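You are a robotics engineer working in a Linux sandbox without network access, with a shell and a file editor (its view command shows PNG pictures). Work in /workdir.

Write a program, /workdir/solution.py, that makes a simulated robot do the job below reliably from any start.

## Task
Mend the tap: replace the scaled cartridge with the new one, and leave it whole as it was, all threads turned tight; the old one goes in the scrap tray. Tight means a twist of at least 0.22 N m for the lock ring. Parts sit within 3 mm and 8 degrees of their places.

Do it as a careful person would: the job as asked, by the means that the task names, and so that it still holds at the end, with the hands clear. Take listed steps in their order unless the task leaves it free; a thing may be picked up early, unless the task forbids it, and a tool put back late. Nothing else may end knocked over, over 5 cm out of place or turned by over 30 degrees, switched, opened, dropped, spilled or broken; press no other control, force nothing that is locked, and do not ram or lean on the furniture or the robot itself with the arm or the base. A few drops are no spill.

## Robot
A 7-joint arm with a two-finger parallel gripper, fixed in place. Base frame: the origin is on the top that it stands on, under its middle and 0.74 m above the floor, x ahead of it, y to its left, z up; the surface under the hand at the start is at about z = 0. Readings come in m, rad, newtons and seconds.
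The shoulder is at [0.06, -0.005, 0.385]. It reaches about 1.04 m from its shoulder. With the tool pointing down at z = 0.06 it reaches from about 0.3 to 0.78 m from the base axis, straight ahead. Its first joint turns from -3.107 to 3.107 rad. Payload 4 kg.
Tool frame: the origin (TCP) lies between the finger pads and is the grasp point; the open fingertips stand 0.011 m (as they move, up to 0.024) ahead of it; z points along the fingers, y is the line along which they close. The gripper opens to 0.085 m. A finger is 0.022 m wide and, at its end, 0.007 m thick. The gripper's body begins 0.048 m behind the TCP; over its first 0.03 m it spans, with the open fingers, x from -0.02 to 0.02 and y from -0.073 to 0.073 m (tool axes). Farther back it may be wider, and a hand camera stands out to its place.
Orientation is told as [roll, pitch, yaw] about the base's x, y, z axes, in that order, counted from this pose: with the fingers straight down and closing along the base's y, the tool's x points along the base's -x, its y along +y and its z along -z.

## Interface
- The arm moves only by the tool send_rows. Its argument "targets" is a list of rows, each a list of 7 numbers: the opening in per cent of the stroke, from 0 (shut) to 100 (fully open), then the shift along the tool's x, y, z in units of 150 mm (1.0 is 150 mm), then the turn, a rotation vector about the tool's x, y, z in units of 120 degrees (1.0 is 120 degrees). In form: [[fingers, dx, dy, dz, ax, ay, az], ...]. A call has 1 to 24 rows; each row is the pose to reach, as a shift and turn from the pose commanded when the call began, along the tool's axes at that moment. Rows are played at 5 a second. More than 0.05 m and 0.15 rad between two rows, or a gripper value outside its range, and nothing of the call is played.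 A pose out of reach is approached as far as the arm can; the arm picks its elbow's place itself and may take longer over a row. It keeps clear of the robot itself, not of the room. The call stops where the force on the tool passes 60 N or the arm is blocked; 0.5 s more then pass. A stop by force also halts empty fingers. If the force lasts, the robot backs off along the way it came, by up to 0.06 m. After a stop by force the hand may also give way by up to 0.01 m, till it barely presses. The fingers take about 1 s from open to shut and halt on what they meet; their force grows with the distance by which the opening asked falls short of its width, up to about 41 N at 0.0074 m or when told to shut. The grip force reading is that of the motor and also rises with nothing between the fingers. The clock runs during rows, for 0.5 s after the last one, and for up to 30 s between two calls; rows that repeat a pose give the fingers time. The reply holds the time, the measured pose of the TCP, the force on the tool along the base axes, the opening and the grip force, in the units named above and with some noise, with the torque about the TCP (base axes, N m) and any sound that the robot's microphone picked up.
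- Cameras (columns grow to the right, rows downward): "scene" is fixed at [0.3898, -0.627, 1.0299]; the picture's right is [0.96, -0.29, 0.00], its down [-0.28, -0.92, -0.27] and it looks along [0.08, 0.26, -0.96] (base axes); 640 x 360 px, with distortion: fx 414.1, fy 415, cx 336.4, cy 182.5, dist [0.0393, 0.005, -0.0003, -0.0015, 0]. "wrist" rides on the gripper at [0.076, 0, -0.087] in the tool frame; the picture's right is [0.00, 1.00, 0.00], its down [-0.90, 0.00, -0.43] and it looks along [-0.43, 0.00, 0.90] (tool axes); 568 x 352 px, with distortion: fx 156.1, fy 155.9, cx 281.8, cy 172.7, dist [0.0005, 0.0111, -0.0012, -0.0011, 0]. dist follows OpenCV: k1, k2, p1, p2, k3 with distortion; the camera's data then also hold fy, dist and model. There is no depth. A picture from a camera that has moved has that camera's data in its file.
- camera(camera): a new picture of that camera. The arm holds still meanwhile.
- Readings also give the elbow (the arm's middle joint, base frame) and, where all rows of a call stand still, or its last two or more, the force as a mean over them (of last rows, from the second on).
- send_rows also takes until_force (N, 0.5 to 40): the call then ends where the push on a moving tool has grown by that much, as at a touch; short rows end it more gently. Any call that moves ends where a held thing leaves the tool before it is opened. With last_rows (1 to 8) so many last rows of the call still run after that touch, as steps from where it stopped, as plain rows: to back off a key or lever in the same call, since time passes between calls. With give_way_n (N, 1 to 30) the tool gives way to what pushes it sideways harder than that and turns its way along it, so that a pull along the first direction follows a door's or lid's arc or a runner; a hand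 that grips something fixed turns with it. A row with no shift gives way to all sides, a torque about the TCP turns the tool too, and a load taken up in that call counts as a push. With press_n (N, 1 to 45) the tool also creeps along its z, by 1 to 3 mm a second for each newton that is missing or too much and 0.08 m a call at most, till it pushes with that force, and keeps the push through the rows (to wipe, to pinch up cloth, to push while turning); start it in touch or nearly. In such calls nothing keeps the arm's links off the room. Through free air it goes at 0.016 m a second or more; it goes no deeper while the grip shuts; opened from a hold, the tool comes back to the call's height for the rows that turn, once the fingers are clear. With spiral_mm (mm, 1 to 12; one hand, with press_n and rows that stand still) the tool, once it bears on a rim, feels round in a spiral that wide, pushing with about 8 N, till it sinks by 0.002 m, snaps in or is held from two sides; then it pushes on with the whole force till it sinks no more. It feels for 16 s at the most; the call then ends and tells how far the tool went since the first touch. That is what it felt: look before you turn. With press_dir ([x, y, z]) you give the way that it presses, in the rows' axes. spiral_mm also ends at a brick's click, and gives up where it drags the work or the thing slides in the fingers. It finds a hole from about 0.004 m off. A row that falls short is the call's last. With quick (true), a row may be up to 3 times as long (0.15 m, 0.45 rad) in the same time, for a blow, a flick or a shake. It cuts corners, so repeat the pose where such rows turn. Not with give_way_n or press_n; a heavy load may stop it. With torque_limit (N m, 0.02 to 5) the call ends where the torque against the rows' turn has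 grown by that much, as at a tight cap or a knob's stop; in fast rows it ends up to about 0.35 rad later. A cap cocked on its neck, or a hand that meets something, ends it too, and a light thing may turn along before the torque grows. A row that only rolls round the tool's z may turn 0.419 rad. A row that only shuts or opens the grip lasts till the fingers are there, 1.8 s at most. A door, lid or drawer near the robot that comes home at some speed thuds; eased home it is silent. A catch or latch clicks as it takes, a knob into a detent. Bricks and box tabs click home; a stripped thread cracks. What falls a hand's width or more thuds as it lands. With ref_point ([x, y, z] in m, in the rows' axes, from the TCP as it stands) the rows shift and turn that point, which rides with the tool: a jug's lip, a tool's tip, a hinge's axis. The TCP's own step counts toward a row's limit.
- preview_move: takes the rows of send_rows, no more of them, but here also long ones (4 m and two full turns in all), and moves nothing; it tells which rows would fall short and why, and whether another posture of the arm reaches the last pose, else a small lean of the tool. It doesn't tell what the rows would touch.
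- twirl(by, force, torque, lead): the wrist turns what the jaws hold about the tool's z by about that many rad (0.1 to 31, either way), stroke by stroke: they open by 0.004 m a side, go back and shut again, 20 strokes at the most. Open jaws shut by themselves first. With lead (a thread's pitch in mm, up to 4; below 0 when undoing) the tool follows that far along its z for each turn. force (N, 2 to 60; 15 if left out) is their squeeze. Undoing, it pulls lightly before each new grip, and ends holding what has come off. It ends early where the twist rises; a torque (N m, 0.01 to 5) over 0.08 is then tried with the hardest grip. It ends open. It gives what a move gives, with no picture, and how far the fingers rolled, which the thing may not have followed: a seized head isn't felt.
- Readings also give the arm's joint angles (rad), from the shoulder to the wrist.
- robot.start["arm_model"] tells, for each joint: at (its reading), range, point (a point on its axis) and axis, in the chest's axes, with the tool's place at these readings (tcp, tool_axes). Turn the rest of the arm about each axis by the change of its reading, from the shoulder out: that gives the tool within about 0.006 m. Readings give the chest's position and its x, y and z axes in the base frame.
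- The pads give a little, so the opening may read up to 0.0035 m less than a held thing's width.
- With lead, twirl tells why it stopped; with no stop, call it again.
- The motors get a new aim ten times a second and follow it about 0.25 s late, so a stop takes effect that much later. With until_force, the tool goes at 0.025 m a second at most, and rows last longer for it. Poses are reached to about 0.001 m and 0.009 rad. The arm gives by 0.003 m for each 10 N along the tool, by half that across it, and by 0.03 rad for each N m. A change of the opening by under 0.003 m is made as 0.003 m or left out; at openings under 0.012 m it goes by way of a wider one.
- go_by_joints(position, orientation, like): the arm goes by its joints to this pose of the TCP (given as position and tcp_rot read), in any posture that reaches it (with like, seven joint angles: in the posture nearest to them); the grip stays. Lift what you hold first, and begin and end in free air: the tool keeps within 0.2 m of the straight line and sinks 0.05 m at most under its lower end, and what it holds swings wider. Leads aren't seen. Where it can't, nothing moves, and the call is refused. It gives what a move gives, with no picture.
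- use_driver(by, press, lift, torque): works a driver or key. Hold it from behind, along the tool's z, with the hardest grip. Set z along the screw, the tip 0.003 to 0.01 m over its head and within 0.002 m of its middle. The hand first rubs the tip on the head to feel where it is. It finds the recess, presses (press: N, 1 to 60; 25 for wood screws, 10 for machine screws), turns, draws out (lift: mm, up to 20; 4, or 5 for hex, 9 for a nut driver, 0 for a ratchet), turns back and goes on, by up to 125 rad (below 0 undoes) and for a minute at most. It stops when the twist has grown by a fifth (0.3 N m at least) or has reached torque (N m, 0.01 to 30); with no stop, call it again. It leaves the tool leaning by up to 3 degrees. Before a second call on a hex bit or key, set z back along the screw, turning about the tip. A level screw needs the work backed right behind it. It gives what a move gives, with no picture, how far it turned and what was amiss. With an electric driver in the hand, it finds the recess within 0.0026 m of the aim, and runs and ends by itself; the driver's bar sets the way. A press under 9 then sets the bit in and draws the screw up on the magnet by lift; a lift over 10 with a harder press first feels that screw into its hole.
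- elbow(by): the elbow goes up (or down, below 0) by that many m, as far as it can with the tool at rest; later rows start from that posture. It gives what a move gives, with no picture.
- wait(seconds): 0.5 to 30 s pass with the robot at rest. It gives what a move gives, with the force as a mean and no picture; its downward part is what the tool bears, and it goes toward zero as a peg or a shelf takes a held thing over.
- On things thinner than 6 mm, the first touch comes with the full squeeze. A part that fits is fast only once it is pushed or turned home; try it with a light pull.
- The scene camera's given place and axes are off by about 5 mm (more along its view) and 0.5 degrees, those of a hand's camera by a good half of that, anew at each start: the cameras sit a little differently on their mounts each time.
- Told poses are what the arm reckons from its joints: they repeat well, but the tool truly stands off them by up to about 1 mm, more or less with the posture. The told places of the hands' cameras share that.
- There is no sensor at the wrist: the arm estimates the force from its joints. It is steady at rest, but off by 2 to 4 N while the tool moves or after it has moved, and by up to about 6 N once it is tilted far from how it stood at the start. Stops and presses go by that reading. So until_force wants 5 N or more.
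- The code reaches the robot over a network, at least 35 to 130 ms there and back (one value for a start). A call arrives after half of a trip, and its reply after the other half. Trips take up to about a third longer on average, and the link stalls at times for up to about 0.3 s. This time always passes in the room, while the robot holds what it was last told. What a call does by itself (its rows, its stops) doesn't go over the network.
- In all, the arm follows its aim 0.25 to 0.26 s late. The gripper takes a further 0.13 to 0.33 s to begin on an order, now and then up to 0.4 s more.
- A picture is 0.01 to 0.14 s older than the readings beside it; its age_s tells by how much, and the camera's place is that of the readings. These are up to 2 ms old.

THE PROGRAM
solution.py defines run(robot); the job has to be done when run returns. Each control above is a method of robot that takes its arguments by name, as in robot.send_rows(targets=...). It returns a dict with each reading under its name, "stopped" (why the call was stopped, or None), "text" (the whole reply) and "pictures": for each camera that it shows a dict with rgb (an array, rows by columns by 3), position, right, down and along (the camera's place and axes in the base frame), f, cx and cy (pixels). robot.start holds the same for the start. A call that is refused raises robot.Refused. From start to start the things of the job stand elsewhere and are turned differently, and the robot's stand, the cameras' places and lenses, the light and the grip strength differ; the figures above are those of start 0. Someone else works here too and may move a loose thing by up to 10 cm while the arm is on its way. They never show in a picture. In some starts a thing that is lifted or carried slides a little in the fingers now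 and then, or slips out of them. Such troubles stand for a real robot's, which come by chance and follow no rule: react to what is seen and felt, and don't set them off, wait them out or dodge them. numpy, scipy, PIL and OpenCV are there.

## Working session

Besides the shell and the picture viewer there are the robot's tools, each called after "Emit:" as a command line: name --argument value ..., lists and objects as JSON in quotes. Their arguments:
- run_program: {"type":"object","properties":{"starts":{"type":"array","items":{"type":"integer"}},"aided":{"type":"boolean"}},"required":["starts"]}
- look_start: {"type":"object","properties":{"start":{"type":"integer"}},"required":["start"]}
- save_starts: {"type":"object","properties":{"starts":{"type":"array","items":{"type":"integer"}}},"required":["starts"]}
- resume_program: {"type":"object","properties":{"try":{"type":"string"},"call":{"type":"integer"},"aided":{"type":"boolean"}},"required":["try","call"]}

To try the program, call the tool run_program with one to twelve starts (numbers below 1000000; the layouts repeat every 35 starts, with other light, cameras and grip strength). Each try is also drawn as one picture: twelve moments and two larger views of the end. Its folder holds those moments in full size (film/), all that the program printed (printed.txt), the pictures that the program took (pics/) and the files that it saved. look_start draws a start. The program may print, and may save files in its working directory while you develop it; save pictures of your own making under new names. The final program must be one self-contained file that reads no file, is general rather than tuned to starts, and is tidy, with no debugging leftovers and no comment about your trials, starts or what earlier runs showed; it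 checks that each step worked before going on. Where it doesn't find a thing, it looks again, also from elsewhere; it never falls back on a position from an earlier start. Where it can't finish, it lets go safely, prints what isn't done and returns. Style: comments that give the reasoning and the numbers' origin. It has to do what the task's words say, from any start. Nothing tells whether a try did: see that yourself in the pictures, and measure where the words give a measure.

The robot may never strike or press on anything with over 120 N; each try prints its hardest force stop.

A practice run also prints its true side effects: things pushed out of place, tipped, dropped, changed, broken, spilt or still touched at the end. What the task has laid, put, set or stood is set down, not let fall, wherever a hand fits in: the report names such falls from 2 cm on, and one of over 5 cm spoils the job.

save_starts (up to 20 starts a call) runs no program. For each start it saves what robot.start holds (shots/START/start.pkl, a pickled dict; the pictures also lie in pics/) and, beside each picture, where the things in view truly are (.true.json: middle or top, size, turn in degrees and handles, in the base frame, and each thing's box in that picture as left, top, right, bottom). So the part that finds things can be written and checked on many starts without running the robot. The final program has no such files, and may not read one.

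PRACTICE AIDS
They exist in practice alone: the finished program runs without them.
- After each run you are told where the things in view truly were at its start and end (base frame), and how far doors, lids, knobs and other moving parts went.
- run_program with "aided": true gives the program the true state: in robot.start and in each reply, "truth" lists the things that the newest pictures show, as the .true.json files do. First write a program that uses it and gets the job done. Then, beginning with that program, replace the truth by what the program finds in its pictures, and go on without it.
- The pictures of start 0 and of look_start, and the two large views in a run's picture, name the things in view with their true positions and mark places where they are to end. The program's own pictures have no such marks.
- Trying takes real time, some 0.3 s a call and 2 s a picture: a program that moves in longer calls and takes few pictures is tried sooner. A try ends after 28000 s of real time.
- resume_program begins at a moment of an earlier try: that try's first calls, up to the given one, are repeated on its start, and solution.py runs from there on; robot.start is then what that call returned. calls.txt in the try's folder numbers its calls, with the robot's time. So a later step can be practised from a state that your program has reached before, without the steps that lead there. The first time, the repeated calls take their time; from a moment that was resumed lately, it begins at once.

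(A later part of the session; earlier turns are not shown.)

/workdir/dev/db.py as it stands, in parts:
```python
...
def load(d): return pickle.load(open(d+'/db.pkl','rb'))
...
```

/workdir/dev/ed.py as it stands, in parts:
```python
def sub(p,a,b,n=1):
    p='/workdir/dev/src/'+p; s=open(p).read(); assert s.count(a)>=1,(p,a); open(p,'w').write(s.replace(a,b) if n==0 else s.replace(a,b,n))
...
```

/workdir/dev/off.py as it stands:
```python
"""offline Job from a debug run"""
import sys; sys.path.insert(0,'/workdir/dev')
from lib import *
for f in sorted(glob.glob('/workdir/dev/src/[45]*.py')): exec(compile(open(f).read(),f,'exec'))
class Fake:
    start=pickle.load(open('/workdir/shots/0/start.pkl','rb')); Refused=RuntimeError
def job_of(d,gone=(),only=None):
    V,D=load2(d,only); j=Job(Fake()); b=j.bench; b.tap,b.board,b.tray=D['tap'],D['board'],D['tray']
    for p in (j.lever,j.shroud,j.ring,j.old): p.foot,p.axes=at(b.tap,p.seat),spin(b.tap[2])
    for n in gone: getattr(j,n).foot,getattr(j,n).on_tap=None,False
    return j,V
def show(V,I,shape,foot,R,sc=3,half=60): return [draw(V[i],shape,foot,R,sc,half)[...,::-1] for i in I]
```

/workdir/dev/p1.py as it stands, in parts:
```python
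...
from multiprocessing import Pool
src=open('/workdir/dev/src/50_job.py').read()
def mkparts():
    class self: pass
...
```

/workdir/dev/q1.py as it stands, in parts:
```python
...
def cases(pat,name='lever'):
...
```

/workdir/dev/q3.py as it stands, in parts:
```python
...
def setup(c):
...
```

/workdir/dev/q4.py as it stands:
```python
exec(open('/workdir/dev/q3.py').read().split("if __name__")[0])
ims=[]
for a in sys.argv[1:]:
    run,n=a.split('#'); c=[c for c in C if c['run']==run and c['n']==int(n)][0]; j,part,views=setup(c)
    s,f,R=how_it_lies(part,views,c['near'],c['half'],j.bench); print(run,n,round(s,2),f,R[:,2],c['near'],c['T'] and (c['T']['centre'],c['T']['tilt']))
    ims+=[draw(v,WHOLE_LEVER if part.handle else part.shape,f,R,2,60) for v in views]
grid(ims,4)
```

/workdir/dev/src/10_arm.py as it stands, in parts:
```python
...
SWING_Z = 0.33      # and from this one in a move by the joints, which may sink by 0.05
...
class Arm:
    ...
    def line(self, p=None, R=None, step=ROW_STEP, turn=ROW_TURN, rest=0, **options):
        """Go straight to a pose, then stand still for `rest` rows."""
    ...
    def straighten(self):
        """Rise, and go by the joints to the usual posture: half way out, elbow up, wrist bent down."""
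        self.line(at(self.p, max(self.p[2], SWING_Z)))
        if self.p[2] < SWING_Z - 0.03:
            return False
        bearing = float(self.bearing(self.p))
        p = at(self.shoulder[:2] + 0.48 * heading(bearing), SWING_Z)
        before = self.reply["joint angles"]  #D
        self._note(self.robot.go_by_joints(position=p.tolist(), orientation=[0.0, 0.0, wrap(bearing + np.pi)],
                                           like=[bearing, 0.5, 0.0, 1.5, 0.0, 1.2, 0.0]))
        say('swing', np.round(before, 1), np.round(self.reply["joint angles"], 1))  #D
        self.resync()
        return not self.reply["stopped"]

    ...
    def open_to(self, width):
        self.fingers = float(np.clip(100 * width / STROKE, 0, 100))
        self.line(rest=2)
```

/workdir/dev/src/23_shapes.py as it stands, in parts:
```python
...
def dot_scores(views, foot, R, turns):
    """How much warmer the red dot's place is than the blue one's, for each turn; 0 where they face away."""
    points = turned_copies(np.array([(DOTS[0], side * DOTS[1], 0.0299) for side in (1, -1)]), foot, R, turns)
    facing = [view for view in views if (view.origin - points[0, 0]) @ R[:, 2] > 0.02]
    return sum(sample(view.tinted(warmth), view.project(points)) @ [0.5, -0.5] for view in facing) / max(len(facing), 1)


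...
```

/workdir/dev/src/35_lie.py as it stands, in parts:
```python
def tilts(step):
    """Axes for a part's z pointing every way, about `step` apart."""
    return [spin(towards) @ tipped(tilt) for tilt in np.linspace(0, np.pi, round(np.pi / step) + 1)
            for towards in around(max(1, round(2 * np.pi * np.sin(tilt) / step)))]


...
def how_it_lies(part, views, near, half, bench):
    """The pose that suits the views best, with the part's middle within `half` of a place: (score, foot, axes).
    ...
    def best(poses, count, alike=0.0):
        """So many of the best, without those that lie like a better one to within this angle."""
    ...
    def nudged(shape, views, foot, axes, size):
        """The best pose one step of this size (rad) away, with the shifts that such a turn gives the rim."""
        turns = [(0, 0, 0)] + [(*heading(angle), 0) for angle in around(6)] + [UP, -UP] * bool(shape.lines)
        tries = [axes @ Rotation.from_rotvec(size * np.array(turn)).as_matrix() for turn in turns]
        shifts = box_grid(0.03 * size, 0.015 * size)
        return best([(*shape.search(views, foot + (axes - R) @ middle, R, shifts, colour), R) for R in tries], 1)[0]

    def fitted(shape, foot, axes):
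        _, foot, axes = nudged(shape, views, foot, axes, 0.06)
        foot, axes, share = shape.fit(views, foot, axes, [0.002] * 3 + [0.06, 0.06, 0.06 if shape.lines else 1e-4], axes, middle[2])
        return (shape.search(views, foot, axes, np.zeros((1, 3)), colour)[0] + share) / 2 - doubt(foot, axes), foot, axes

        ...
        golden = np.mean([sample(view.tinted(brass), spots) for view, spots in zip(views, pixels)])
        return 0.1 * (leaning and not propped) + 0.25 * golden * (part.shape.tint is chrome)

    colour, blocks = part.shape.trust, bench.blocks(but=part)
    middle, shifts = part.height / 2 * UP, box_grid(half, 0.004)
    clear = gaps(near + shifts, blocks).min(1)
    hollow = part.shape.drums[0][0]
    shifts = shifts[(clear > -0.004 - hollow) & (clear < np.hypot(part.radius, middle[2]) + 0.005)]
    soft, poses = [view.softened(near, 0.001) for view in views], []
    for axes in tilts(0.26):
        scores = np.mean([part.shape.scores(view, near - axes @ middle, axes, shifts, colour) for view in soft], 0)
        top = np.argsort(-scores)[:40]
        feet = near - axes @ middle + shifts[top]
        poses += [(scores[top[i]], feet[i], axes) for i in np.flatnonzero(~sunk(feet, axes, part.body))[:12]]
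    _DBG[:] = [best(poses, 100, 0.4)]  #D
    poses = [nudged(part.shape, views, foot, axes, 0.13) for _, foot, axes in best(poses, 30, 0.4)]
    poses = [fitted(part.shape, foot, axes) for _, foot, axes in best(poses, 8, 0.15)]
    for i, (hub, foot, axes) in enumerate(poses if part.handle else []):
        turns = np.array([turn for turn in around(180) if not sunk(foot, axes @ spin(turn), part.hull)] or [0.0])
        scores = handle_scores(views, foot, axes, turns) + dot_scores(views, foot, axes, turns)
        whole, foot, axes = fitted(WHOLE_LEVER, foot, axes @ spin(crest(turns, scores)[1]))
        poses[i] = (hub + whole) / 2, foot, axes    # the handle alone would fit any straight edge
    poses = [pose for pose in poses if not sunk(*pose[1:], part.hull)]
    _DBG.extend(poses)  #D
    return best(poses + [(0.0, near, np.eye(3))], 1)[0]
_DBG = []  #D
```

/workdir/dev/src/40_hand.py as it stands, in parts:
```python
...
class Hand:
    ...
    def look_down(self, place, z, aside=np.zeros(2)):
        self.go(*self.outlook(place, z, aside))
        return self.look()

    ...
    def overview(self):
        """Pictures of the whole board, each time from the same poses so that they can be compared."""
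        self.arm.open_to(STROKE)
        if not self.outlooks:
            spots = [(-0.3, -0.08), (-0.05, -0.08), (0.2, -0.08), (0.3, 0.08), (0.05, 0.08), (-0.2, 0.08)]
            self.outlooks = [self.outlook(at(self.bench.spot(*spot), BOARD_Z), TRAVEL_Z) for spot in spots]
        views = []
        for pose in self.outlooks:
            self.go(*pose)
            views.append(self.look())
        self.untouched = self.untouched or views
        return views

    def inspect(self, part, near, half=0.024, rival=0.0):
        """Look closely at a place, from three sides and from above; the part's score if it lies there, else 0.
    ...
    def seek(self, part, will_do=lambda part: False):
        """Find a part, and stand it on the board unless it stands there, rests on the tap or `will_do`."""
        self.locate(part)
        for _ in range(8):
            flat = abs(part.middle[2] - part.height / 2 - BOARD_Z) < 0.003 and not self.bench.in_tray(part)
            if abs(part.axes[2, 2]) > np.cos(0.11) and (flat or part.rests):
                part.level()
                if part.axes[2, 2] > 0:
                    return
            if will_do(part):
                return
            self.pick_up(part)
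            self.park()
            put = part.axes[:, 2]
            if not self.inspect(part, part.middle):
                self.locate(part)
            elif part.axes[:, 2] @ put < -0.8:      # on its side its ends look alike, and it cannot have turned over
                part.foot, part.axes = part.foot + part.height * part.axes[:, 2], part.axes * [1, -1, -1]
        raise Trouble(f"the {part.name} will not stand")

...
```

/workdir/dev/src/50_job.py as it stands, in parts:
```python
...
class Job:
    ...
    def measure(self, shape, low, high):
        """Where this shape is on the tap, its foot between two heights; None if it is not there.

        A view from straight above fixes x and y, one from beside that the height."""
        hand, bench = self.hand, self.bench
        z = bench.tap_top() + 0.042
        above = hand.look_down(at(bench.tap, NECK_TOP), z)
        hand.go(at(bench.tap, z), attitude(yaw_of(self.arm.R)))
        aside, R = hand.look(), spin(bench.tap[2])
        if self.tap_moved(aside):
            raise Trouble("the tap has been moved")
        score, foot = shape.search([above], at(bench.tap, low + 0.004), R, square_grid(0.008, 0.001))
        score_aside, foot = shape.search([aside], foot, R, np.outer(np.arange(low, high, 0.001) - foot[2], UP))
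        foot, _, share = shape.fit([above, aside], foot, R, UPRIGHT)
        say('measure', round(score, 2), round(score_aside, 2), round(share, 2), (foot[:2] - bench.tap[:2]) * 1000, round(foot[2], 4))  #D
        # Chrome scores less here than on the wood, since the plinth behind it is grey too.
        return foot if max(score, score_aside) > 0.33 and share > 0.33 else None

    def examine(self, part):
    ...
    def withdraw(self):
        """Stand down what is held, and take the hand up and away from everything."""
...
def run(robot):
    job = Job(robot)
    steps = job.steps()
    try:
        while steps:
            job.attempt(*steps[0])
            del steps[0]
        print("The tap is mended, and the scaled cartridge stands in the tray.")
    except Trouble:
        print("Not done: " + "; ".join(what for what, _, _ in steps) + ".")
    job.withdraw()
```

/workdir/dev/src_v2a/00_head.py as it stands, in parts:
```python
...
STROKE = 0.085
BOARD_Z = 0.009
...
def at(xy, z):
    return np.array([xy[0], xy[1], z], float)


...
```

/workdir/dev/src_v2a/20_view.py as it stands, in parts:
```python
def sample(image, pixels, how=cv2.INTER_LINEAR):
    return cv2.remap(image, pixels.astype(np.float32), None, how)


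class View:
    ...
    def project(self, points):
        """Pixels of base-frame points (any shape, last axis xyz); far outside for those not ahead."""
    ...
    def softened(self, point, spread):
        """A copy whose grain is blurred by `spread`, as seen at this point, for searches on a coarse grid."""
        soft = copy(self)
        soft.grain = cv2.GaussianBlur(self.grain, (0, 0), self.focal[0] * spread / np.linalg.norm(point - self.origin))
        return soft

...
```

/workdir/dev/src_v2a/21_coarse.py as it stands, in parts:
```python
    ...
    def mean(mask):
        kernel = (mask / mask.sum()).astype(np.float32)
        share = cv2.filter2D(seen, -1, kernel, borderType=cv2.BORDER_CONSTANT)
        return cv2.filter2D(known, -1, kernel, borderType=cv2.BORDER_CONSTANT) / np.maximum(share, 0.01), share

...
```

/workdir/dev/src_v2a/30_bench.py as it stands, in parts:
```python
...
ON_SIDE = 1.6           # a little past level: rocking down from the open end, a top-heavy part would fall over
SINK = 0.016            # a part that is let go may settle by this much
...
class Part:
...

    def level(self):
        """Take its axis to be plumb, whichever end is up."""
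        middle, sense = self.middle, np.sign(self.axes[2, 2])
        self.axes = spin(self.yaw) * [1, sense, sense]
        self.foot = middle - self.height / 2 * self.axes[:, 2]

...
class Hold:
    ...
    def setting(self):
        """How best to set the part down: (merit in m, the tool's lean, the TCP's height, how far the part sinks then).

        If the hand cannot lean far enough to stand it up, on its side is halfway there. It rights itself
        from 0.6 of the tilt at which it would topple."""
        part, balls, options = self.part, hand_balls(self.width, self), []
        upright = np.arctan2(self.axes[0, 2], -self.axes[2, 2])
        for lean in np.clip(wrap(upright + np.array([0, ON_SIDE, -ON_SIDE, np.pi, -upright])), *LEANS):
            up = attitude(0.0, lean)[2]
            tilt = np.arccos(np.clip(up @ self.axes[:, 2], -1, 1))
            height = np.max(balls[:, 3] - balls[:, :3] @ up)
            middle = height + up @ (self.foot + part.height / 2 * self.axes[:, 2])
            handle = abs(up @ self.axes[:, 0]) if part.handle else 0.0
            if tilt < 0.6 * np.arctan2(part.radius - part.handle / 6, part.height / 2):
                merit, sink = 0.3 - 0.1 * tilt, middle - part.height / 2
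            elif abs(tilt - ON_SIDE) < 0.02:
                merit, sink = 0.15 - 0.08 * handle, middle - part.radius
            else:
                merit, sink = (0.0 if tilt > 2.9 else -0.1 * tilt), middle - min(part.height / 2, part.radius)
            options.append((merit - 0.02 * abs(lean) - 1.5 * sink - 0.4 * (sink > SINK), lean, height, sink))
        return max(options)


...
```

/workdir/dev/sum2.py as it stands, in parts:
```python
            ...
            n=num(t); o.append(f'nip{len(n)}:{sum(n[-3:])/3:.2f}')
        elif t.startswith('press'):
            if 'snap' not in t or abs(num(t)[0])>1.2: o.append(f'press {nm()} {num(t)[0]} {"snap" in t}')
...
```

```bash
cd /workdir && export OMP_NUM_THREADS=1 && python3 dev/cases.py && python3 - <<'E'
import pickle
C=pickle.load(open('/workdir/dev/cases.pkl','rb'))
for c in C:
    if c['run'][:3]=='036' and c['part']=='lever' and c['run'][-3:] in('316','317'): print(c['run'],c['n'],c['near'],c['score'],c['T'] and {k:v for k,v in c['T'].items() if k in('centre','tilt','turn','size')})
E
python3 dev/q4.py 036_start316#33 036_start316#111 036_start317#33 036_start317#117
```

```text
Counter({('lever', 0): 75, ('new', 0): 53, ('scaled', 0): 39, ('shroud', 0): 39, ('lock', 0): 26, ('lock', 180): 11, ('shroud', 180): 10, ('lock', 90): 8, ('lever', 180): 5, ('lever', 90): 5, ('scaled', 90): 5, ('lever', 45): 5, ('shroud', 90): 4, ('new', 90): 3})
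036_start316 23 [ 0.0632 -0.5341  0.1855] 0.43 {'centre': [0.007, -0.485, 0.072], 'size': [0.111, 0.047, 0.029], 'tilt': 0}
036_start316 33 [ 0.0115 -0.5139  0.0757] 0.48 {'centre': [0.007, -0.485, 0.072], 'size': [0.111, 0.047, 0.029], 'tilt': 0}
036_start316 37 [ 0.0799 -0.7418  0.031 ] 0.29 {'centre': [0.007, -0.485, 0.072], 'size': [0.111, 0.047, 0.029], 'tilt': 0}
036_start316 41 [ 0.3478 -0.779   0.022 ] 0.42 {'centre': [0.007, -0.485, 0.072], 'size': [0.111, 0.047, 0.029], 'tilt': 0}
036_start316 55 [ 0.0086 -0.5167  0.0757] 0.47 {'centre': [0.007, -0.485, 0.072], 'size': [0.111, 0.047, 0.029], 'tilt': 0}
036_start316 59 [-0.0599 -0.5434  0.031 ] 0.3 {'centre': [0.007, -0.485, 0.072], 'size': [0.111, 0.047, 0.029], 'tilt': 0}
036_start316 63 [ 0.1026 -0.4877  0.0757] 0.4 {'centre': [0.007, -0.485, 0.072], 'size': [0.111, 0.047, 0.029], 'tilt': 0}
036_start316 71 [ 0.1373 -0.4545  0.031 ] 0.3 {'centre': [0.007, -0.485, 0.072], 'size': [0.111, 0.047, 0.029], 'tilt': 0}
036_start316 75 [-0.0529 -0.6086  0.031 ] 0.38 {'centre': [0.007, -0.485, 0.072], 'size': [0.111, 0.047, 0.029], 'tilt': 0}
036_start316 79 [ 0.0632 -0.5341  0.1855] 0.38 {'centre': [0.007, -0.485, 0.072], 'size': [0.111, 0.047, 0.029], 'tilt': 0}
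036_start316 93 [ 0.0116 -0.3866  0.031 ] 0.3 {'centre': [0.007, -0.485, 0.072], 'size': [0.111, 0.047, 0.029], 'tilt': 0}
036_start316 97 [-0.1062 -0.466   0.031 ] 0.25 {'centre': [0.007, -0.485, 0.072], 'size': [0.111, 0.047, 0.029], 'tilt': 0}
036_start316 125 [ 0.0033 -0.4996  0.0757] 0.44 {'centre': [0.007, -0.467, 0.072], 'size': [0.111, 0.047, 0.029], 'tilt': 0}
036_start316 129 [ 0.1098 -0.42    0.031 ] 0.29 {'centre': [0.007, -0.467, 0.072], 'size': [0.111, 0.047, 0.029], 'tilt': 0}
036_start316 143 [ 0.0033 -0.4996  0.0757] 0.41 {'centre': [0.007, -0.467, 0.072], 'size': [0.111, 0.047, 0.029], 'tilt': 0}
036_start316 155 [ 0.0793 -0.6428  0.031 ] 0.29 {'centre': [0.007, -0.467, 0.072], 'size': [0.111, 0.047, 0.029], 'tilt': 0}
036_start316 159 [-0.0149 -0.6774  0.022 ] 0.32 {'centre': [0.007, -0.467, 0.072], 'size': [0.111, 0.047, 0.029], 'tilt': 0}
036_start316 163 [ 0.1015 -0.6602  0.031 ] 0.39 {'centre': [0.007, -0.467, 0.072], 'size': [0.111, 0.047, 0.029], 'tilt': 0}
036_start317 23 [ 0.119  -0.5536  0.1855] 0.42 {'centre': [-0.009, -0.477, 0.055], 'size': [0.111, 0.047, 0.029], 'tilt': 60}
036_start317 33 [-0.0405 -0.4614  0.031 ] 0.31 {'centre': [-0.009, -0.477, 0.055], 'size': [0.111, 0.047, 0.029], 'tilt': 60}
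036_start317 37 [ 0.1613 -0.4306  0.031 ] 0.36 {'centre': [-0.009, -0.477, 0.055], 'size': [0.111, 0.047, 0.029], 'tilt': 60}
036_start317 73 [ 0.0431 -0.4101  0.031 ] 0.31 {'centre': [-0.009, -0.477, 0.055], 'size': [0.111, 0.047, 0.029], 'tilt': 60}
036_start317 77 [-0.0047 -0.587   0.031 ] 0.38 {'centre': [-0.009, -0.477, 0.055], 'size': [0.111, 0.047, 0.029], 'tilt': 60}
036_start317 81 [ 0.1282 -0.4014  0.031 ] 0.36 {'centre': [-0.009, -0.477, 0.055], 'size': [0.111, 0.047, 0.029], 'tilt': 60}
036_start317 85 [ 0.119  -0.5536  0.1855] 0.43 {'centre': [-0.009, -0.477, 0.055], 'size': [0.111, 0.047, 0.029], 'tilt': 60}
036_start317 99 [ 0.1558 -0.4248  0.031 ] 0.37 {'centre': [-0.009, -0.477, 0.055], 'size': [0.111, 0.047, 0.029], 'tilt': 60}
036_start317 117 [ 0.0087 -0.5194  0.0757] 0.63 {'centre': [-0.009, -0.477, 0.055], 'size': [0.111, 0.047, 0.029], 'tilt': 60}
036_start316 33 0.48 [ 0.013 -0.518  0.085] [ 0.028  0.236 -0.971] [ 0.011 -0.514  0.076] ([0.007, -0.485, 0.072], 0)Traceback (most recent call last):
  File "/workdir/dev/q4.py", line 4, in <module>
    run,n=a.split('#'); c=[c for c in C if c['run']==run and c['n']==int(n)][0]; j,part,views=setup(c)
                          ~~~~~~~~~~~~~~~~~~~~~~~~~~~~~~~~~~~~~~~~~~~~~~~~~~^^^
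IndexError: list index out of range
```

```bash
cd /workdir && export OMP_NUM_THREADS=1 && python3 dev/q4.py 036_start316#33 036_start316#125 036_start317#33 036_start317#117
```

```text
036_start316 33 0.48 [ 0.013 -0.518  0.085] [ 0.028  0.236 -0.971] [ 0.011 -0.514  0.076] ([0.007, -0.485, 0.072], 0)
036_start316 125 0.44 [ 0.004 -0.499  0.082] [ 0.118  0.085 -0.989] [ 0.003 -0.5    0.076] ([0.007, -0.467, 0.072], 0)
036_start317 33 0.3 [-0.042 -0.449  0.038] [ 0.667 -0.68  -0.304] [-0.041 -0.461  0.031] ([-0.009, -0.477, 0.055], 60)
036_start317 117 0.63 [-0.002 -0.505  0.075] [-0.223  0.837  0.5  ] [ 0.009 -0.519  0.076] ([-0.009, -0.477, 0.055], 60)
```

View /workdir/pics/z.png

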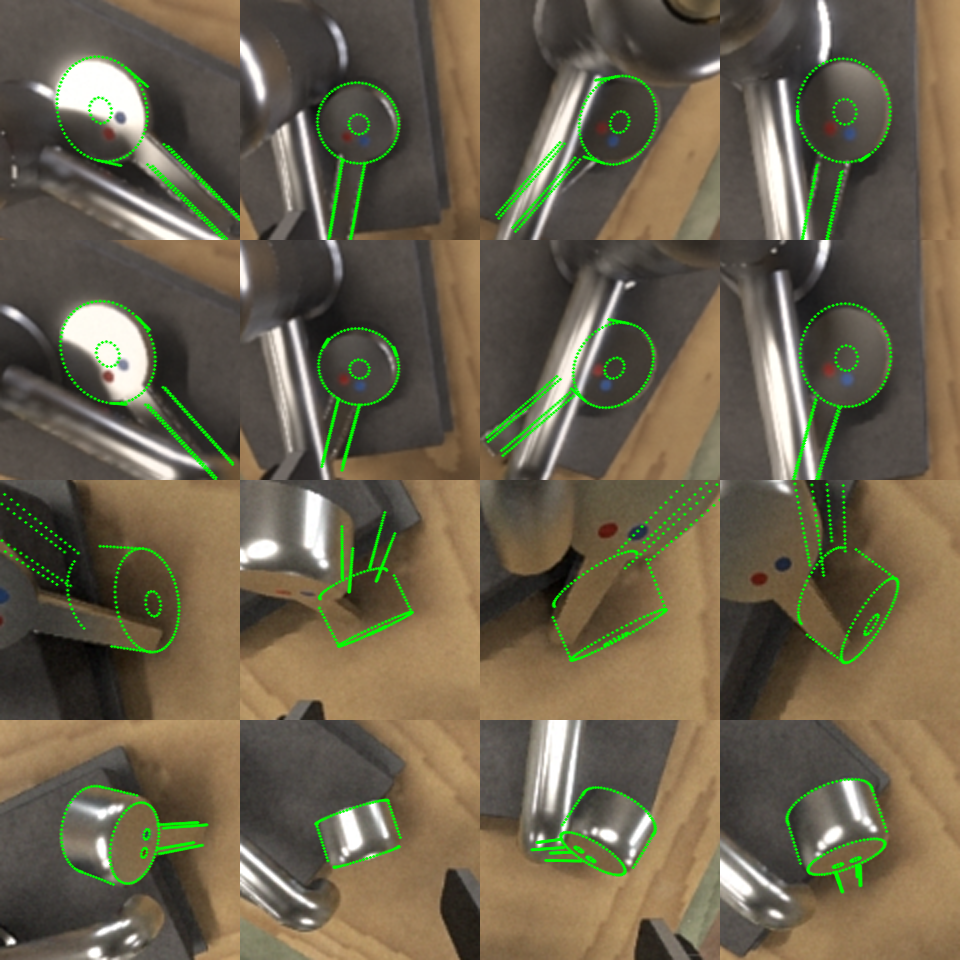

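```bash
cd /workdir && export OMP_NUM_THREADS=1 && cat > dev/q5.py <<'E'
exec(open('/workdir/dev/q3.py').read().split("if __name__")[0])
import time
for a in sys.argv[1:]:
    a,*h=a.split('@'); run,n=a.split('#'); c=[c for c in C if c['run']==run and c['n']==int(n)][0]; j,part,views=setup(c)
    t=time.time(); s,f,R=how_it_lies(part,views,c['near'],float(h[0]) if h else c['half'],j.bench); print(run,n,round(s,2),f,R[:,2],c['T'] and (c['T']['centre'],c['T']['tilt']),round(time.time()-t))
    print('  coarse',[(round(float(p[0]),2),round(np.degrees(np.arccos(p[2][2,2])))) for p in _DBG[0][:14]])
    for p in _DBG[1:]: print('  ',round(p[0],2),(p[1]+p[2]@[-.032,0,.015]).round(3),round(np.degrees(np.arccos(p[2][2,2]))),'dots',np.round(dot_scores(views,p[1],p[2],np.zeros(1)),2))
E
python3 dev/q5.py 036_start316#33 036_start316#125 036_start317#33@0.06
```

```text
036_start316 33 0.48 [ 0.013 -0.518  0.085] [ 0.028  0.236 -0.971] ([0.007, -0.485, 0.072], 0) 11
  coarse [(0.39, 165), (0.37, 180), (0.37, 165), (0.36, 105), (0.36, 105), (0.35, 105), (0.34, 45), (0.34, 105), (0.33, 165), (0.33, 90), (0.33, 75), (0.33, 105), (0.33, 90), (0.32, 120)]
   0.46 [ 0.007 -0.483  0.074] 170 dots 0.0
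   0.48 [ 0.007 -0.484  0.077] 166 dots 0.0
   0.46 [ 0.006 -0.484  0.079] 164 dots 0.0
   0.39 [ 0.011 -0.483  0.07 ] 40 dots [-0.04]
   0.37 [ 0.014 -0.472  0.073] 109 dots 0.0
   0.37 [ 0.01  -0.55   0.075] 167 dots 0.0
036_start316 125 0.44 [ 0.004 -0.499  0.082] [ 0.118  0.085 -0.989] ([0.007, -0.467, 0.072], 0) 10
  coarse [(0.41, 165), (0.4, 165), (0.38, 75), (0.38, 75), (0.37, 180), (0.37, 105), (0.37, 165), (0.36, 165), (0.36, 105), (0.36, 150), (0.35, 105), (0.35, 105), (0.35, 75), (0.34, 75)]
   0.42 [ 0.002 -0.467  0.066] 176 dots 0.0
   0.44 [ 0.003 -0.466  0.07 ] 172 dots 0.0
   0.43 [ 0.003 -0.467  0.069] 171 dots 0.0
   0.36 [ 0.021 -0.527  0.069] 176 dots 0.0
   0.34 [ 0.006 -0.463  0.077] 66 dots [0.02]
   0.38 [-0.001 -0.465  0.077] 165 dots 0.0
   0.39 [ 0.007 -0.462  0.084] 69 dots [0.01]
   0.39 [ 0.005 -0.465  0.085] 159 dots 0.0
036_start317 33 0.56 [-0.003 -0.505  0.075] [-0.225  0.84   0.494] ([-0.009, -0.477, 0.055], 60) 14
  coarse [(0.24, 75), (0.24, 60), (0.23, 60), (0.23, 90), (0.23, 105), (0.23, 90), (0.23, 105), (0.22, 90), (0.22, 90), (0.21, 105), (0.21, 90), (0.21, 105), (0.21, 75), (0.21, 120)]
   0.56 [-0.011 -0.477  0.055] 60 dots [0.86]
   0.39 [-0.015 -0.477  0.056] 127 dots 0.0
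   0.33 [ 0.01  -0.504  0.107] 120 dots 0.0
   0.31 [-0.017 -0.468  0.062] 37 dots [0.14]
   0.27 [-0.015 -0.479  0.056] 90 dots [-0.07]
```

```bash
cd /workdir && export OMP_NUM_THREADS=1 && cp -r dev/src dev/src_v2b && python3 - <<'E'
exec(open('/workdir/dev/ed.py').read())
sub('35_lie.py','''    poses = [fitted(part.shape, foot, axes) for _, foot, axes in best(poses, 8, 0.15)]
''','''    poses = best(poses, 8, 0.15)
    poses += [nudged(part.shape, views, *part.turned_over(foot, axes), 0.13) for _, foot, axes in poses[:2]]
    poses = [fitted(part.shape, foot, axes) for _, foot, axes in poses]
''')
sub('35_lie.py','''        poses[i] = (hub + whole) / 2, foot, axes    # the handle alone would fit any straight edge
''','''        # The handle alone would fit any straight edge. The dots give 0.5 and more where they show, chance 0.15.
        poses[i] = (hub + whole) / 2 + 0.2 * dot_scores(views, foot, axes, np.zeros(1))[0], foot, axes
''')
sub('23_shapes.py','''    return sum(sample(view.tinted(warmth), view.project(points)) @ [0.5, -0.5] for view in facing) / max(len(facing), 1)
''','''    contrasts = [sample(view.tinted(warmth), view.project(points)) @ [0.5, -0.5] for view in facing]
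    return np.mean(contrasts, 0) if facing else np.zeros(len(turns))
''')
sub('30_bench.py','''    def level(self):''','''    def turned_over(self, foot, axes):
        """The pose in the same place with its ends changed round."""
        return foot + self.height * axes[:, 2], axes * [1, -1, -1]

    def level(self):''')
sub('40_hand.py',"part.foot, part.axes = part.foot + part.height * part.axes[:, 2], part.axes * [1, -1, -1]","part.foot, part.axes = part.turned_over(part.foot, part.axes)")
E
cat dev/ed.py; cat dev/brief.sh; python3 dev/q5.py 036_start316#33 036_start316#125
```

```text
def sub(p,a,b,n=1):
    p='/workdir/dev/src/'+p; s=open(p).read(); assert s.count(a)>=1,(p,a); open(p,'w').write(s.replace(a,b) if n==0 else s.replace(a,b,n))
def between(p,a,b,new):
    p='/workdir/dev/src/'+p; s=open(p).read(); i=s.index(a); j=s.index(b,i) if b else len(s); open(p,'w').write(s[:i]+new+s[j:])
awk '{printf "%s#%s T%s g%s %s %s/%s | ", substr($1,2,2) substr($1,10), $2,$4,$6,$7,$11,$15} NR%4==0{print ""} END{print ""}' $1
036_start316 33 0.66 [ 0.016 -0.516  0.057] [-0.105 -0.023  0.994] ([0.007, -0.485, 0.072], 0) 11
  coarse [(0.39, 165), (0.37, 180), (0.37, 165), (0.36, 105), (0.36, 105), (0.35, 105), (0.34, 45), (0.34, 105), (0.33, 165), (0.33, 90), (0.33, 75), (0.33, 105), (0.33, 90), (0.32, 120)]
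   0.46 [ 0.007 -0.483  0.074] 170 dots [0.]
   0.48 [ 0.007 -0.484  0.077] 166 dots [0.]
   0.46 [ 0.006 -0.484  0.079] 164 dots [0.]
   0.38 [ 0.011 -0.483  0.07 ] 40 dots [-0.04]
   0.37 [ 0.014 -0.472  0.073] 109 dots [0.]
   0.37 [ 0.01  -0.55   0.075] 167 dots [0.]
   0.66 [ 0.007 -0.485  0.072] 6 dots [0.79]
   0.62 [ 0.006 -0.485  0.074] 6 dots [0.79]
036_start316 125 0.59 [ 0.006 -0.5    0.056] [-0.024  0.033  0.999] ([0.007, -0.467, 0.072], 0) 11
  coarse [(0.41, 165), (0.4, 165), (0.38, 75), (0.38, 75), (0.37, 180), (0.37, 105), (0.37, 165), (0.36, 165), (0.36, 105), (0.36, 150), (0.35, 105), (0.35, 105), (0.35, 75), (0.34, 75)]
   0.42 [ 0.002 -0.467  0.066] 176 dots [0.]
   0.44 [ 0.003 -0.466  0.07 ] 172 dots [0.]
   0.43 [ 0.003 -0.467  0.069] 171 dots [0.]
   0.36 [ 0.021 -0.527  0.069] 176 dots [0.]
   0.34 [ 0.006 -0.463  0.077] 66 dots [0.02]
   0.38 [-0.001 -0.465  0.077] 165 dots [0.]
   0.39 [ 0.007 -0.462  0.084] 69 dots [0.01]
   0.39 [ 0.005 -0.465  0.085] 159 dots [0.]
   0.59 [ 0.006 -0.467  0.07 ] 2 dots [0.73]
   0.56 [ 0.006 -0.467  0.072] 2 dots [0.74]
```

```bash
cd /workdir && export OMP_NUM_THREADS=1 && cat > dev/q6.py <<'E'
"""lever cases: q6.py half ; prints score, error to truth"""
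exec(open('/workdir/dev/q3.py').read().split("if __name__")[0])
H=float(sys.argv[1])
for c in C:
    if c['part']!='lever' or c['T'] is None: continue
    d=np.linalg.norm(np.array(c['T']['centre'])-c['near'])
    if c['half']==.036 and d>.08: continue
    if d>.1 and hash(c['n'])%3: continue
    j,part,views=setup(c); s,f,R=how_it_lies(part,views,c['near'],max(H,c['half']) if c['half']!=.036 else .036,j.bench)
    e=np.linalg.norm(f+R@[-.032,0,.015]-c['T']['centre'])*1000
    print(c['run'][1:3]+c['run'][9:],c['n'],f'd{d*1000:.0f} T{c["T"]["tilt"]} g{np.degrees(np.arccos(R[2,2])):.0f} e{e:.0f} {c["score"]} {s:.2f}',flush=True)
E
(timeout 570 python3 dev/q6.py 0.024 > /tmp/a.txt 2>&1 &) ; timeout 570 python3 dev/q6.py 0.056 > /tmp/b.txt 2>&1; wc -l /tmp/a.txt /tmp/b.txt; paste /tmp/a.txt <(cut -d' ' -f5,6,8 /tmp/b.txt)
```

```text
  46 /tmp/a.txt
  34 /tmp/b.txt
  80 total
3214 29 d28 T170 g171 e2 0.7 0.72	g171 e2 0.72
3214 33 d36 T88 g88 e2 0.3 0.71	g88 e2 0.71
3214 43 d22 T88 g89 e2 0.66 0.72	g89 e2 0.72
3214 53 d16 T0 g2 e2 0.68 0.84	g2 e2 0.84
3218 190 d28 T0 g1 e1 0.72 0.82	g1 e1 0.82
34220 68 d24 T180 g180 e1 0.74 0.79	g180 e1 0.79
34220 72 d55 T88 g90 e2 0.65 0.63	g90 e2 0.63
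34220 76 d36 T88 g89 e1 0.68 0.76	g89 e1 0.76
34220 90 d29 T0 g0 e1 0.6 0.76	g0 e1 0.76
34220 105 d26 T0 g0 e1 0.68 0.79	g0 e1 0.79
35302 33 d37 T180 g177 e2 0.77 0.77	g177 e2 0.77
35302 51 d1113 T180 g76 e1138 0.37 0.37	g80 e1070 0.34
35302 69 d1087 T180 g81 e1103 0.35 0.34	g81 e1103 0.34
35302 87 d1176 T180 g82 e1144 0.32 0.32	g104 e1157 0.35
35303 34 d34 T32 g31 e2 0.53 0.71	g31 e2 0.71
35303 48 d29 T0 g1 e2 0.57 0.74	g1 e2 0.74
35306 34 d26 T0 g1 e1 0.63 0.81	g1 e1 0.81
35306 48 d58 T0 g61 e36 0.29 0.31	g105 e44 0.30
35306 52 d32 T0 g0 e1 0.65 0.83	g0 e1 0.83
35306 56 d33 T0 g1 e1 0.68 0.84	g1 e1 0.84
35309 33 d41 T60 g101 e48 0.26 0.25	g61 e1 0.66
35309 37 d28 T60 g60 e1 0.58 0.71	g60 e1 0.70
35309 41 d29 T0 g1 e1 0.63 0.80	g1 e1 0.80
35310 79 d11 T0 g1 e1 0.57 0.80	g1 e1 0.80
36311 33 d1172 T88 g66 e1177 0.33 0.34	g109 e1187 0.33
36311 45 d1178 T88 g98 e1191 0.25 0.28	g102 e1203 0.28
36311 63 d1175 T88 g107 e1182 0.34 0.35	g84 e1188 0.35
36311 93 d1141 T88 g81 e1154 0.3 0.29	g93 e1160 0.31
36311 105 d1161 T88 g75 e1180 0.17 0.17	g82 e1103 0.26
36311 141 d1154 T88 g113 e1177 0.0 0.24	g59 e1166 0.29
36311 171 d1120 T88 g83 e1131 0.4 0.41	g83 e1130 0.42
36314 33 d24 T0 g1 e1 0.61 0.74	g1 e1 0.74
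36316 33 d29 T0 g6 e1 0.48 0.66	g6 e1 0.66
36316 55 d32 T0 g8 e4 0.47 0.62	g8 e4 0.62
36316 59 d98 T0 g80 e95 0.3 0.30	
36316 63 d96 T0 g103 e124 0.4 0.40	
36316 75 d143 T0 g91 e159 0.38 0.38	
36316 93 d107 T0 g88 e95 0.3 0.30	
36316 125 d33 T0 g2 e2 0.44 0.59	
36316 129 d120 T0 g103 e154 0.29 0.29	
36316 143 d33 T0 g5 e1 0.41 0.57	
36316 159 d217 T0 g109 e198 0.32 0.32	
36317 33 d43 T60 g108 e28 0.31 0.30	
36317 73 d88 T60 g93 e46 0.31 0.31	
36317 81 d158 T60 g78 e146 0.36 0.36	
36317 99 d175 T60 g88 e151 0.37 0.38	
```

```bash
cd /workdir && export OMP_NUM_THREADS=1 && python3 - <<'E'
exec(open('/workdir/dev/ed.py').read())
sub('35_lie.py','''    soft, poses = [view.softened(near, 0.001) for view in views], []
    for axes in tilts(0.26):''','''    soft, poses = [view.softened(near, 0.001) for view in views], []
    for axes in tilts(0.26) if len(shifts) else []:''')
sub('40_hand.py','''        self.arm.open_to(STROKE)
        views = [self.look_down(near, z, 0.07''','''        half = max(half, 0.66 * part.handle)    # what caught the eye may have been the lever's handle
        self.arm.open_to(STROKE)
        views = [self.look_down(near, z, 0.07''')
sub('40_hand.py',"if not self.inspect(part, part.middle):","if not self.inspect(part, at(part.middle, BOARD_Z + part.height / 2)):")
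sub('30_bench.py',"elif abs(tilt - ON_SIDE) < 0.02:","elif abs(tilt - ON_SIDE) < 0.02 and middle - part.radius < SINK:")
sub('50_job.py','''        print("Not done: " + "; ".join(what for what, _, _ in steps) + ".")
    job.withdraw()''','''        print("Not done: " + "; ".join(what for what, _, _ in steps) + ".")
    finally:
        job.withdraw()''')
E
grep -n -B12 -A6 "go failed" runs/036_start319/log.txt | cut -c1-200; python3 dev/sum2.py runs/036* | cut -c1-200 | head -70
```

```text
40-303 #38 stand lever True 1.1
41-310 #38   !short [-0.2057, -0.3107, 0.3061]
42-317 #38 swing [-1.7  1.2  1.   1.  -0.   2.1 -2.2] [-2.3  0.5  0.   1.5 -0.   1.2  0. ]
43-322 #39       truth tap lever [-0.254, -0.271, 0.025] 19.0 89
44-337 #42 inspect lever [-0.2044 -0.2582  0.0336] 0.024 score 0.48 middle [-0.2537 -0.2702  0.0242] tilt 86
45-337 #42 pick_up lever width 0.047 lean -0.06 roll 0.0 winding -2.0 room 0.0088
46-362 #42 grip lever 0.0456 36.7
47-366 #42    away [0. 0. 1.] True [0.24 1.2  0.02 0.01]
48-366 #42 park lever [-0.1887 -0.2673  0.0268] lean 1.2 winding -2.41 room 0.092
49-371 #42 leaned [-1.7  1.6  0.8  1.  -0.2  1.8 -2.4] [0.0099, -0.417, 0.356]
50-374 #42 stand lever True 0.8
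51-381 #42   !short [-0.1903, -0.3103, 0.2978]
52:381 #42 go failed [-0.1871 -0.2578  0.1299] [-0.1903 -0.3103  0.2978] [-1.621, 1.243, 0.939, 1.018, -0.021, 2.053, -2.208]
53-381 #42 PRINT take the lever off: the arm was stopped on its way
54-383 #42   !short [-0.19, -0.3112, 0.3034]
55-390 #42 swing [-1.6  1.2  1.   1.  -0.   2.1 -2.2] [-2.2  0.5  0.1  1.5 -0.   1.2  0. ]
56-394 #43       truth tap lever [-0.232, -0.264, 0.024] -10.0 0
57-401 #46 inspect lever [ 0.0973 -0.4742  0.1855] 0.036 score 0.37 middle [ 0.0814 -0.4566  0.1747] tilt 94
58-446 #52 likely [(0.86, [-0.213, -0.268, 0.023]), (0.41, [0.04, -0.391, 0.068]), (0.31, [-0.015, -0.45, 0.068])]
311 | THUD; <the lever slipped out of the fingers>; <the lever is nowhere to be seen>; <the lever is nowhere to be seen>; <the lever is nowhere to be seen>; <the lever is nowhere to be seen>; <the lev
312 | meas#22 shr [0.41, 0.38, 0.55] -0.2,-0.0; <the shroud slipped out of the fingers>; meas#28 shr [0.41, 0.37, 0.54] -0.1,0.9; lean new 0.15; <the lock ring slipped out of the fingers>; nip18:0.23;
313 | <the shroud slipped out of the fingers>; <the lock ring slipped out of the fingers>; nip4:0.56; 873s
314 | <the lever slipped out of the fingers>; <the lock ring slipped out of the fingers>; nip3:0.58; 997s
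315 | meas#22 shr [0.35, 0.4, 0.69] -0.2,-0.3; <the scaled cartridge slipped out of the fingers>; spot#35 sca 0.37 0.89; again#36 sca [0.4, 0.0, 0.0, 0.0]; again#37 sca [0.4, 0.0, 0.0, 0.0]; lean new 
316 | <the lever slipped out of the fingers>; <the lever is nowhere to be seen>; <the lever is nowhere to be seen>; <the lever is nowhere to be seen>; STOP[#111 row 9: the held thing left the tool; thTraceback (most recent call last):
  File "/workdir/dev/sum2.py", line 38, in <module>
    if 'snap' not in t or abs(num(t)[0])>1.2: o.append(f'press {nm()} {num(t)[0]} {"snap" in t}')
                                                                ~~^^
  File "/workdir/dev/sum2.py", line 8, in <lambda>
    nm=lambda: re.search('lever|shroud|ring|new|scaled',t)[0][:3]
               ~~~~~~~~~~~~~~~~~~~~~~~~~~~~~~~~~~~~~~~~~~~^^^
TypeError: 'NoneType' object is not subscriptable
```

```bash
cd /workdir && export OMP_NUM_THREADS=1 && python3 - <<'E'
exec(open('/workdir/dev/ed.py').read())
sub('10_arm.py','''        self.line(at(self.p, max(self.p[2], SWING_Z)))
        if self.p[2] < SWING_Z - 0.03:
            return False
''','''        high = at(self.p, max(self.p[2], SWING_Z))
        if not (self.line(high) or self.line(high)) and self.p[2] < SWING_Z - 0.04:
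            return False
''')
E
sed -i "s/t.startswith('press')/t.startswith('press ')/" dev/sum2.py; grep -n "press" dev/sum2.py | head; python3 dev/sum2.py runs/036* | cut -c1-420 | tail -7
```

```text
37:        elif t.startswith('press '):
38:            if 'snap' not in t or abs(num(t)[0])>1.2: o.append(f'press {nm()} {num(t)[0]} {"snap" in t}')
314 | <the lever slipped out of the fingers>; <the lock ring slipped out of the fingers>; nip3:0.58; 997s
315 | meas#22 shr [0.35, 0.4, 0.69] -0.2,-0.3; <the scaled cartridge slipped out of the fingers>; spot#35 sca 0.37 0.89; again#36 sca [0.4, 0.0, 0.0, 0.0]; again#37 sca [0.4, 0.0, 0.0, 0.0]; lean new 0.3; <the new cartridge slipped out of the fingers>; nip18:0.07; nip18:0.06; nip3:0.62; 1014s
316 | <the lever slipped out of the fingers>; <the lever is nowhere to be seen>; <the lever is nowhere to be seen>; <the lever is nowhere to be seen>; STOP[#111 row 9: the held thing left the tool; the c]; <the lever slipped out of the fingers>; <the lever is nowhere to be seen>; <the lever is nowhere to be seen>; <the lever is nowhere to be seen>; <take the lever off; take the shroud off; take the >; 1149s
317 | <the lever slipped out of the fingers>; <the lever is nowhere to be seen>; <the lever is nowhere to be seen>; <the lever is nowhere to be seen>; <the lever is nowhere to be seen>; stand lev 7.1; <lf.inspect(part, part.middle):>; ~~~~~~~~~~~~^^^^^^^^^^^^^^^^^^^; File "solution.py", line 1335, in inspect; score, foot, axes = how_it_lies(part, views, near, half, self.bench); ~~~~~~~~~~~^^^^^^^^^^^^^^^^^^^^^^^^^^^^
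318 | again#32 new [0.04, 11.0, -14.0, 0.0]; spot#33 new 0.09 0.17; nip3:0.57; <the shroud slipped out of the fingers>; <the shroud slipped out of the fingers>; 1030s
319 | <the lever slipped out of the fingers>; SHORT#38; SHORT#42; <the arm was stopped on its way>; SHORT#42; <the lock ring slipped out of the fingers>; lean new 0.15; nip18:0.03; nip18:0.35; nip3:0.69; 1212s
320 | meas#22 shr [0.38, 0.38, 0.54] 0.7,0.6; <the lock ring slipped out of the fingers>; <the scaled cartridge slipped out of the fingers>; lean new 0.15; nip9:0.56; meas#71 shr [0.38, 0.37, 0.61] -0.3,-0.7; 873s
```

```bash
cd /workdir && python3 dev/sum2.py runs/036_start312 | cut -c1-600; python3 - <<'E'
import glob,re,numpy as np,collections
S=collections.defaultdict(list)
for f in sorted(glob.glob('/workdir/runs/0[23]*/log.txt')):
    cur=None;step=''
    for l in open(f):
        w=l.split()
        if len(w)>3 and w[2]=='STEP': step=w[3]; cur='neck'
        if len(w)>3 and w[2]=='examine': cur=w[3]
        if len(w)>5 and w[2]=='measure':
            S[(cur,step)].append((max(float(w[3]),float(w[4])),float(w[5]),f.split('/')[-2]+w[1])); 
for k,v in S.items():
    v.sort(); print(k,len(v),[(a,b,c) for a,b,c in v[:4]],'med',np.median([x[0] for x in v]),'minshare',sorted(x[1] for x in v)[:3])
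E
```

```text
312 | meas#22 shr [0.41, 0.38, 0.55] -0.2,-0.0; <the shroud slipped out of the fingers>; meas#28 shr [0.41, 0.37, 0.54] -0.1,0.9; lean new 0.15; <the lock ring slipped out of the fingers>; nip18:0.23; nip18:0.08; nip18:0.07; nip18:0.09; nip18:0.14; nip3:0.76; meas#81 shr [0.41, 0.37, 0.56] 0.5,0.2; press shr -3.0 True; STOP[#81 row 3: the held thing left the tool; the c]; meas#87 lev [0.39, 0.36, 0.8] 0.1,0.0; 1050s
('lever', 'take') 97 [(0.29, 0.31, '024_start17#31'), (0.29, 0.32, '024_start17#65'), (0.31, 0.33, '024_start17#14'), (0.31, 0.34, '024_start17#48')] med 0.5 minshare [0.31, 0.32, 0.33]
('shroud', 'take') 71 [(0.37, 0.6, '027_start4#19'), (0.38, 0.54, '036_start320#22'), (0.4, 0.46, '035_start304#22'), (0.4, 0.47, '034_start234#22')] med 0.45 minshare [0.44, 0.46, 0.46]
('lock', 'take') 79 [(0.71, 0.51, '024_start8#20'), (0.73, 0.49, '024_start8#22'), (0.75, 0.59, '024_start8#18'), (0.78, 0.45, '024_start8#26')] med 0.9 minshare [0.45, 0.48, 0.49]
('neck', 'put') 63 [(0.74, 0.86, '034_start233#35'), (0.77, 0.76, '024_start22#21'), (0.77, 0.83, '034_start226#30'), (0.77, 0.85, '034_start233#58')] med 0.85 minshare [0.68, 0.76, 0.79]
('new', 'put') 57 [(0.72, 0.97, '034_start233#64'), (0.74, 0.89, '035_start303#65'), (0.75, 0.93, '035_start306#72'), (0.76, 0.88, '036_start320#57')] med 0.79 minshare [0.82, 0.85, 0.86]
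('lock', 'screw') 114 [(0.85, 0.89, '035_start303#71'), (0.87, 0.78, '029_start9#79'), (0.87, 0.81, '029_start9#77'), (0.88, 0.79, '029_start4#62')] med 0.93 minshare [0.66, 0.66, 0.66]
('shroud', 'snap') 62 [(0.37, 0.55, '035_start308#58'), (0.38, 0.61, '036_start320#71'), (0.4, 0.48, '035_start304#60'), (0.4, 0.6, '024_start7#41')] med 0.445 minshare [0.42, 0.46, 0.47]
('lever', 'snap') 59 [(0.37, 0.76, '032_start19#75'), (0.39, 0.8, '036_start312#87'), (0.4, 0.76, '034_start228#56'), (0.42, 0.75, '034_start229#56')] med 0.5 minshare [0.68, 0.68, 0.72]
('lever', '') 12 [(0.44, 0.79, '025_start106#11'), (0.44, 0.85, '025_start102#10'), (0.44, 0.89, '025_start105#12'), (0.44, 0.9, '025_start111#10')] med 0.485 minshare [0.78, 0.79, 0.82]
('shroud', '') 7 [(0.41, 0.48, '025_start111#19'), (0.42, 0.48, '025_start106#20'), (0.47, 0.49, '025_start110#19'), (0.48, 0.6, '025_start101#22')] med 0.48 minshare [0.48, 0.48, 0.49]
('lock', '') 7 [(0.89, 0.77, '025_start106#29'), (0.9, 0.78, '025_start111#28'), (0.91, 0.76, '025_start109#26'), (0.92, 0.76, '025_start102#28')] med 0.92 minshare [0.76, 0.76, 0.77]
('shroud', 'expt') 5 [(-0.02, 0.28, '033_start7#246'), (0.03, 0.3, '033_start7#132'), (0.07, 0.32, '033_start7#206'), (0.42, 0.57, '033_start7#22')] med 0.07 minshare [0.28, 0.3, 0.32]
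```

```bash
cd /workdir && export OMP_NUM_THREADS=1 && python3 - <<'E'
exec(open('/workdir/dev/ed.py').read())
sub('50_job.py','''        # Chrome scores less here than on the wood, since the plinth behind it is grey too.
        return foot if max(score, score_aside) > 0.33 and share > 0.33 else None
''','''        # Against the grey plinth chrome scores only about 0.45, with half of its edges found; a bare tap 0.1 and a third.
        score = max(score, score_aside)
        return foot if score > 0.28 and score + share > 0.7 else None
''')
E
cat dev/build.py | head -30; python3 dev/build.py "DROPS=2" "RATE={'lev':.45,'shr':.4,'loc':.3,'sca':.3,'new':.4}" "SALT=7" "EARLY=.25"
```

```text
"""python3 dev/build.py [final | extra.py]: concatenate dev/src into solution.py (debug lines end in #D)."""
import glob,sys
src=''.join(open(f).read() for f in sorted(glob.glob('/workdir/dev/src/*.py')))
if 'final' in sys.argv: src=''.join(l for l in src.splitlines(True) if not l.rstrip().endswith('#D'))
else:
    src+=open('/workdir/dev/debug_tail.py').read()
    for a in sys.argv[1:]: src+=open(a).read() if a.endswith('.py') else '\n'+a+'\n'
compile(src,'solution.py','exec'); open('/workdir/solution.py','w').write(src); print(len(src.splitlines()),'lines')
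2106 lines
```

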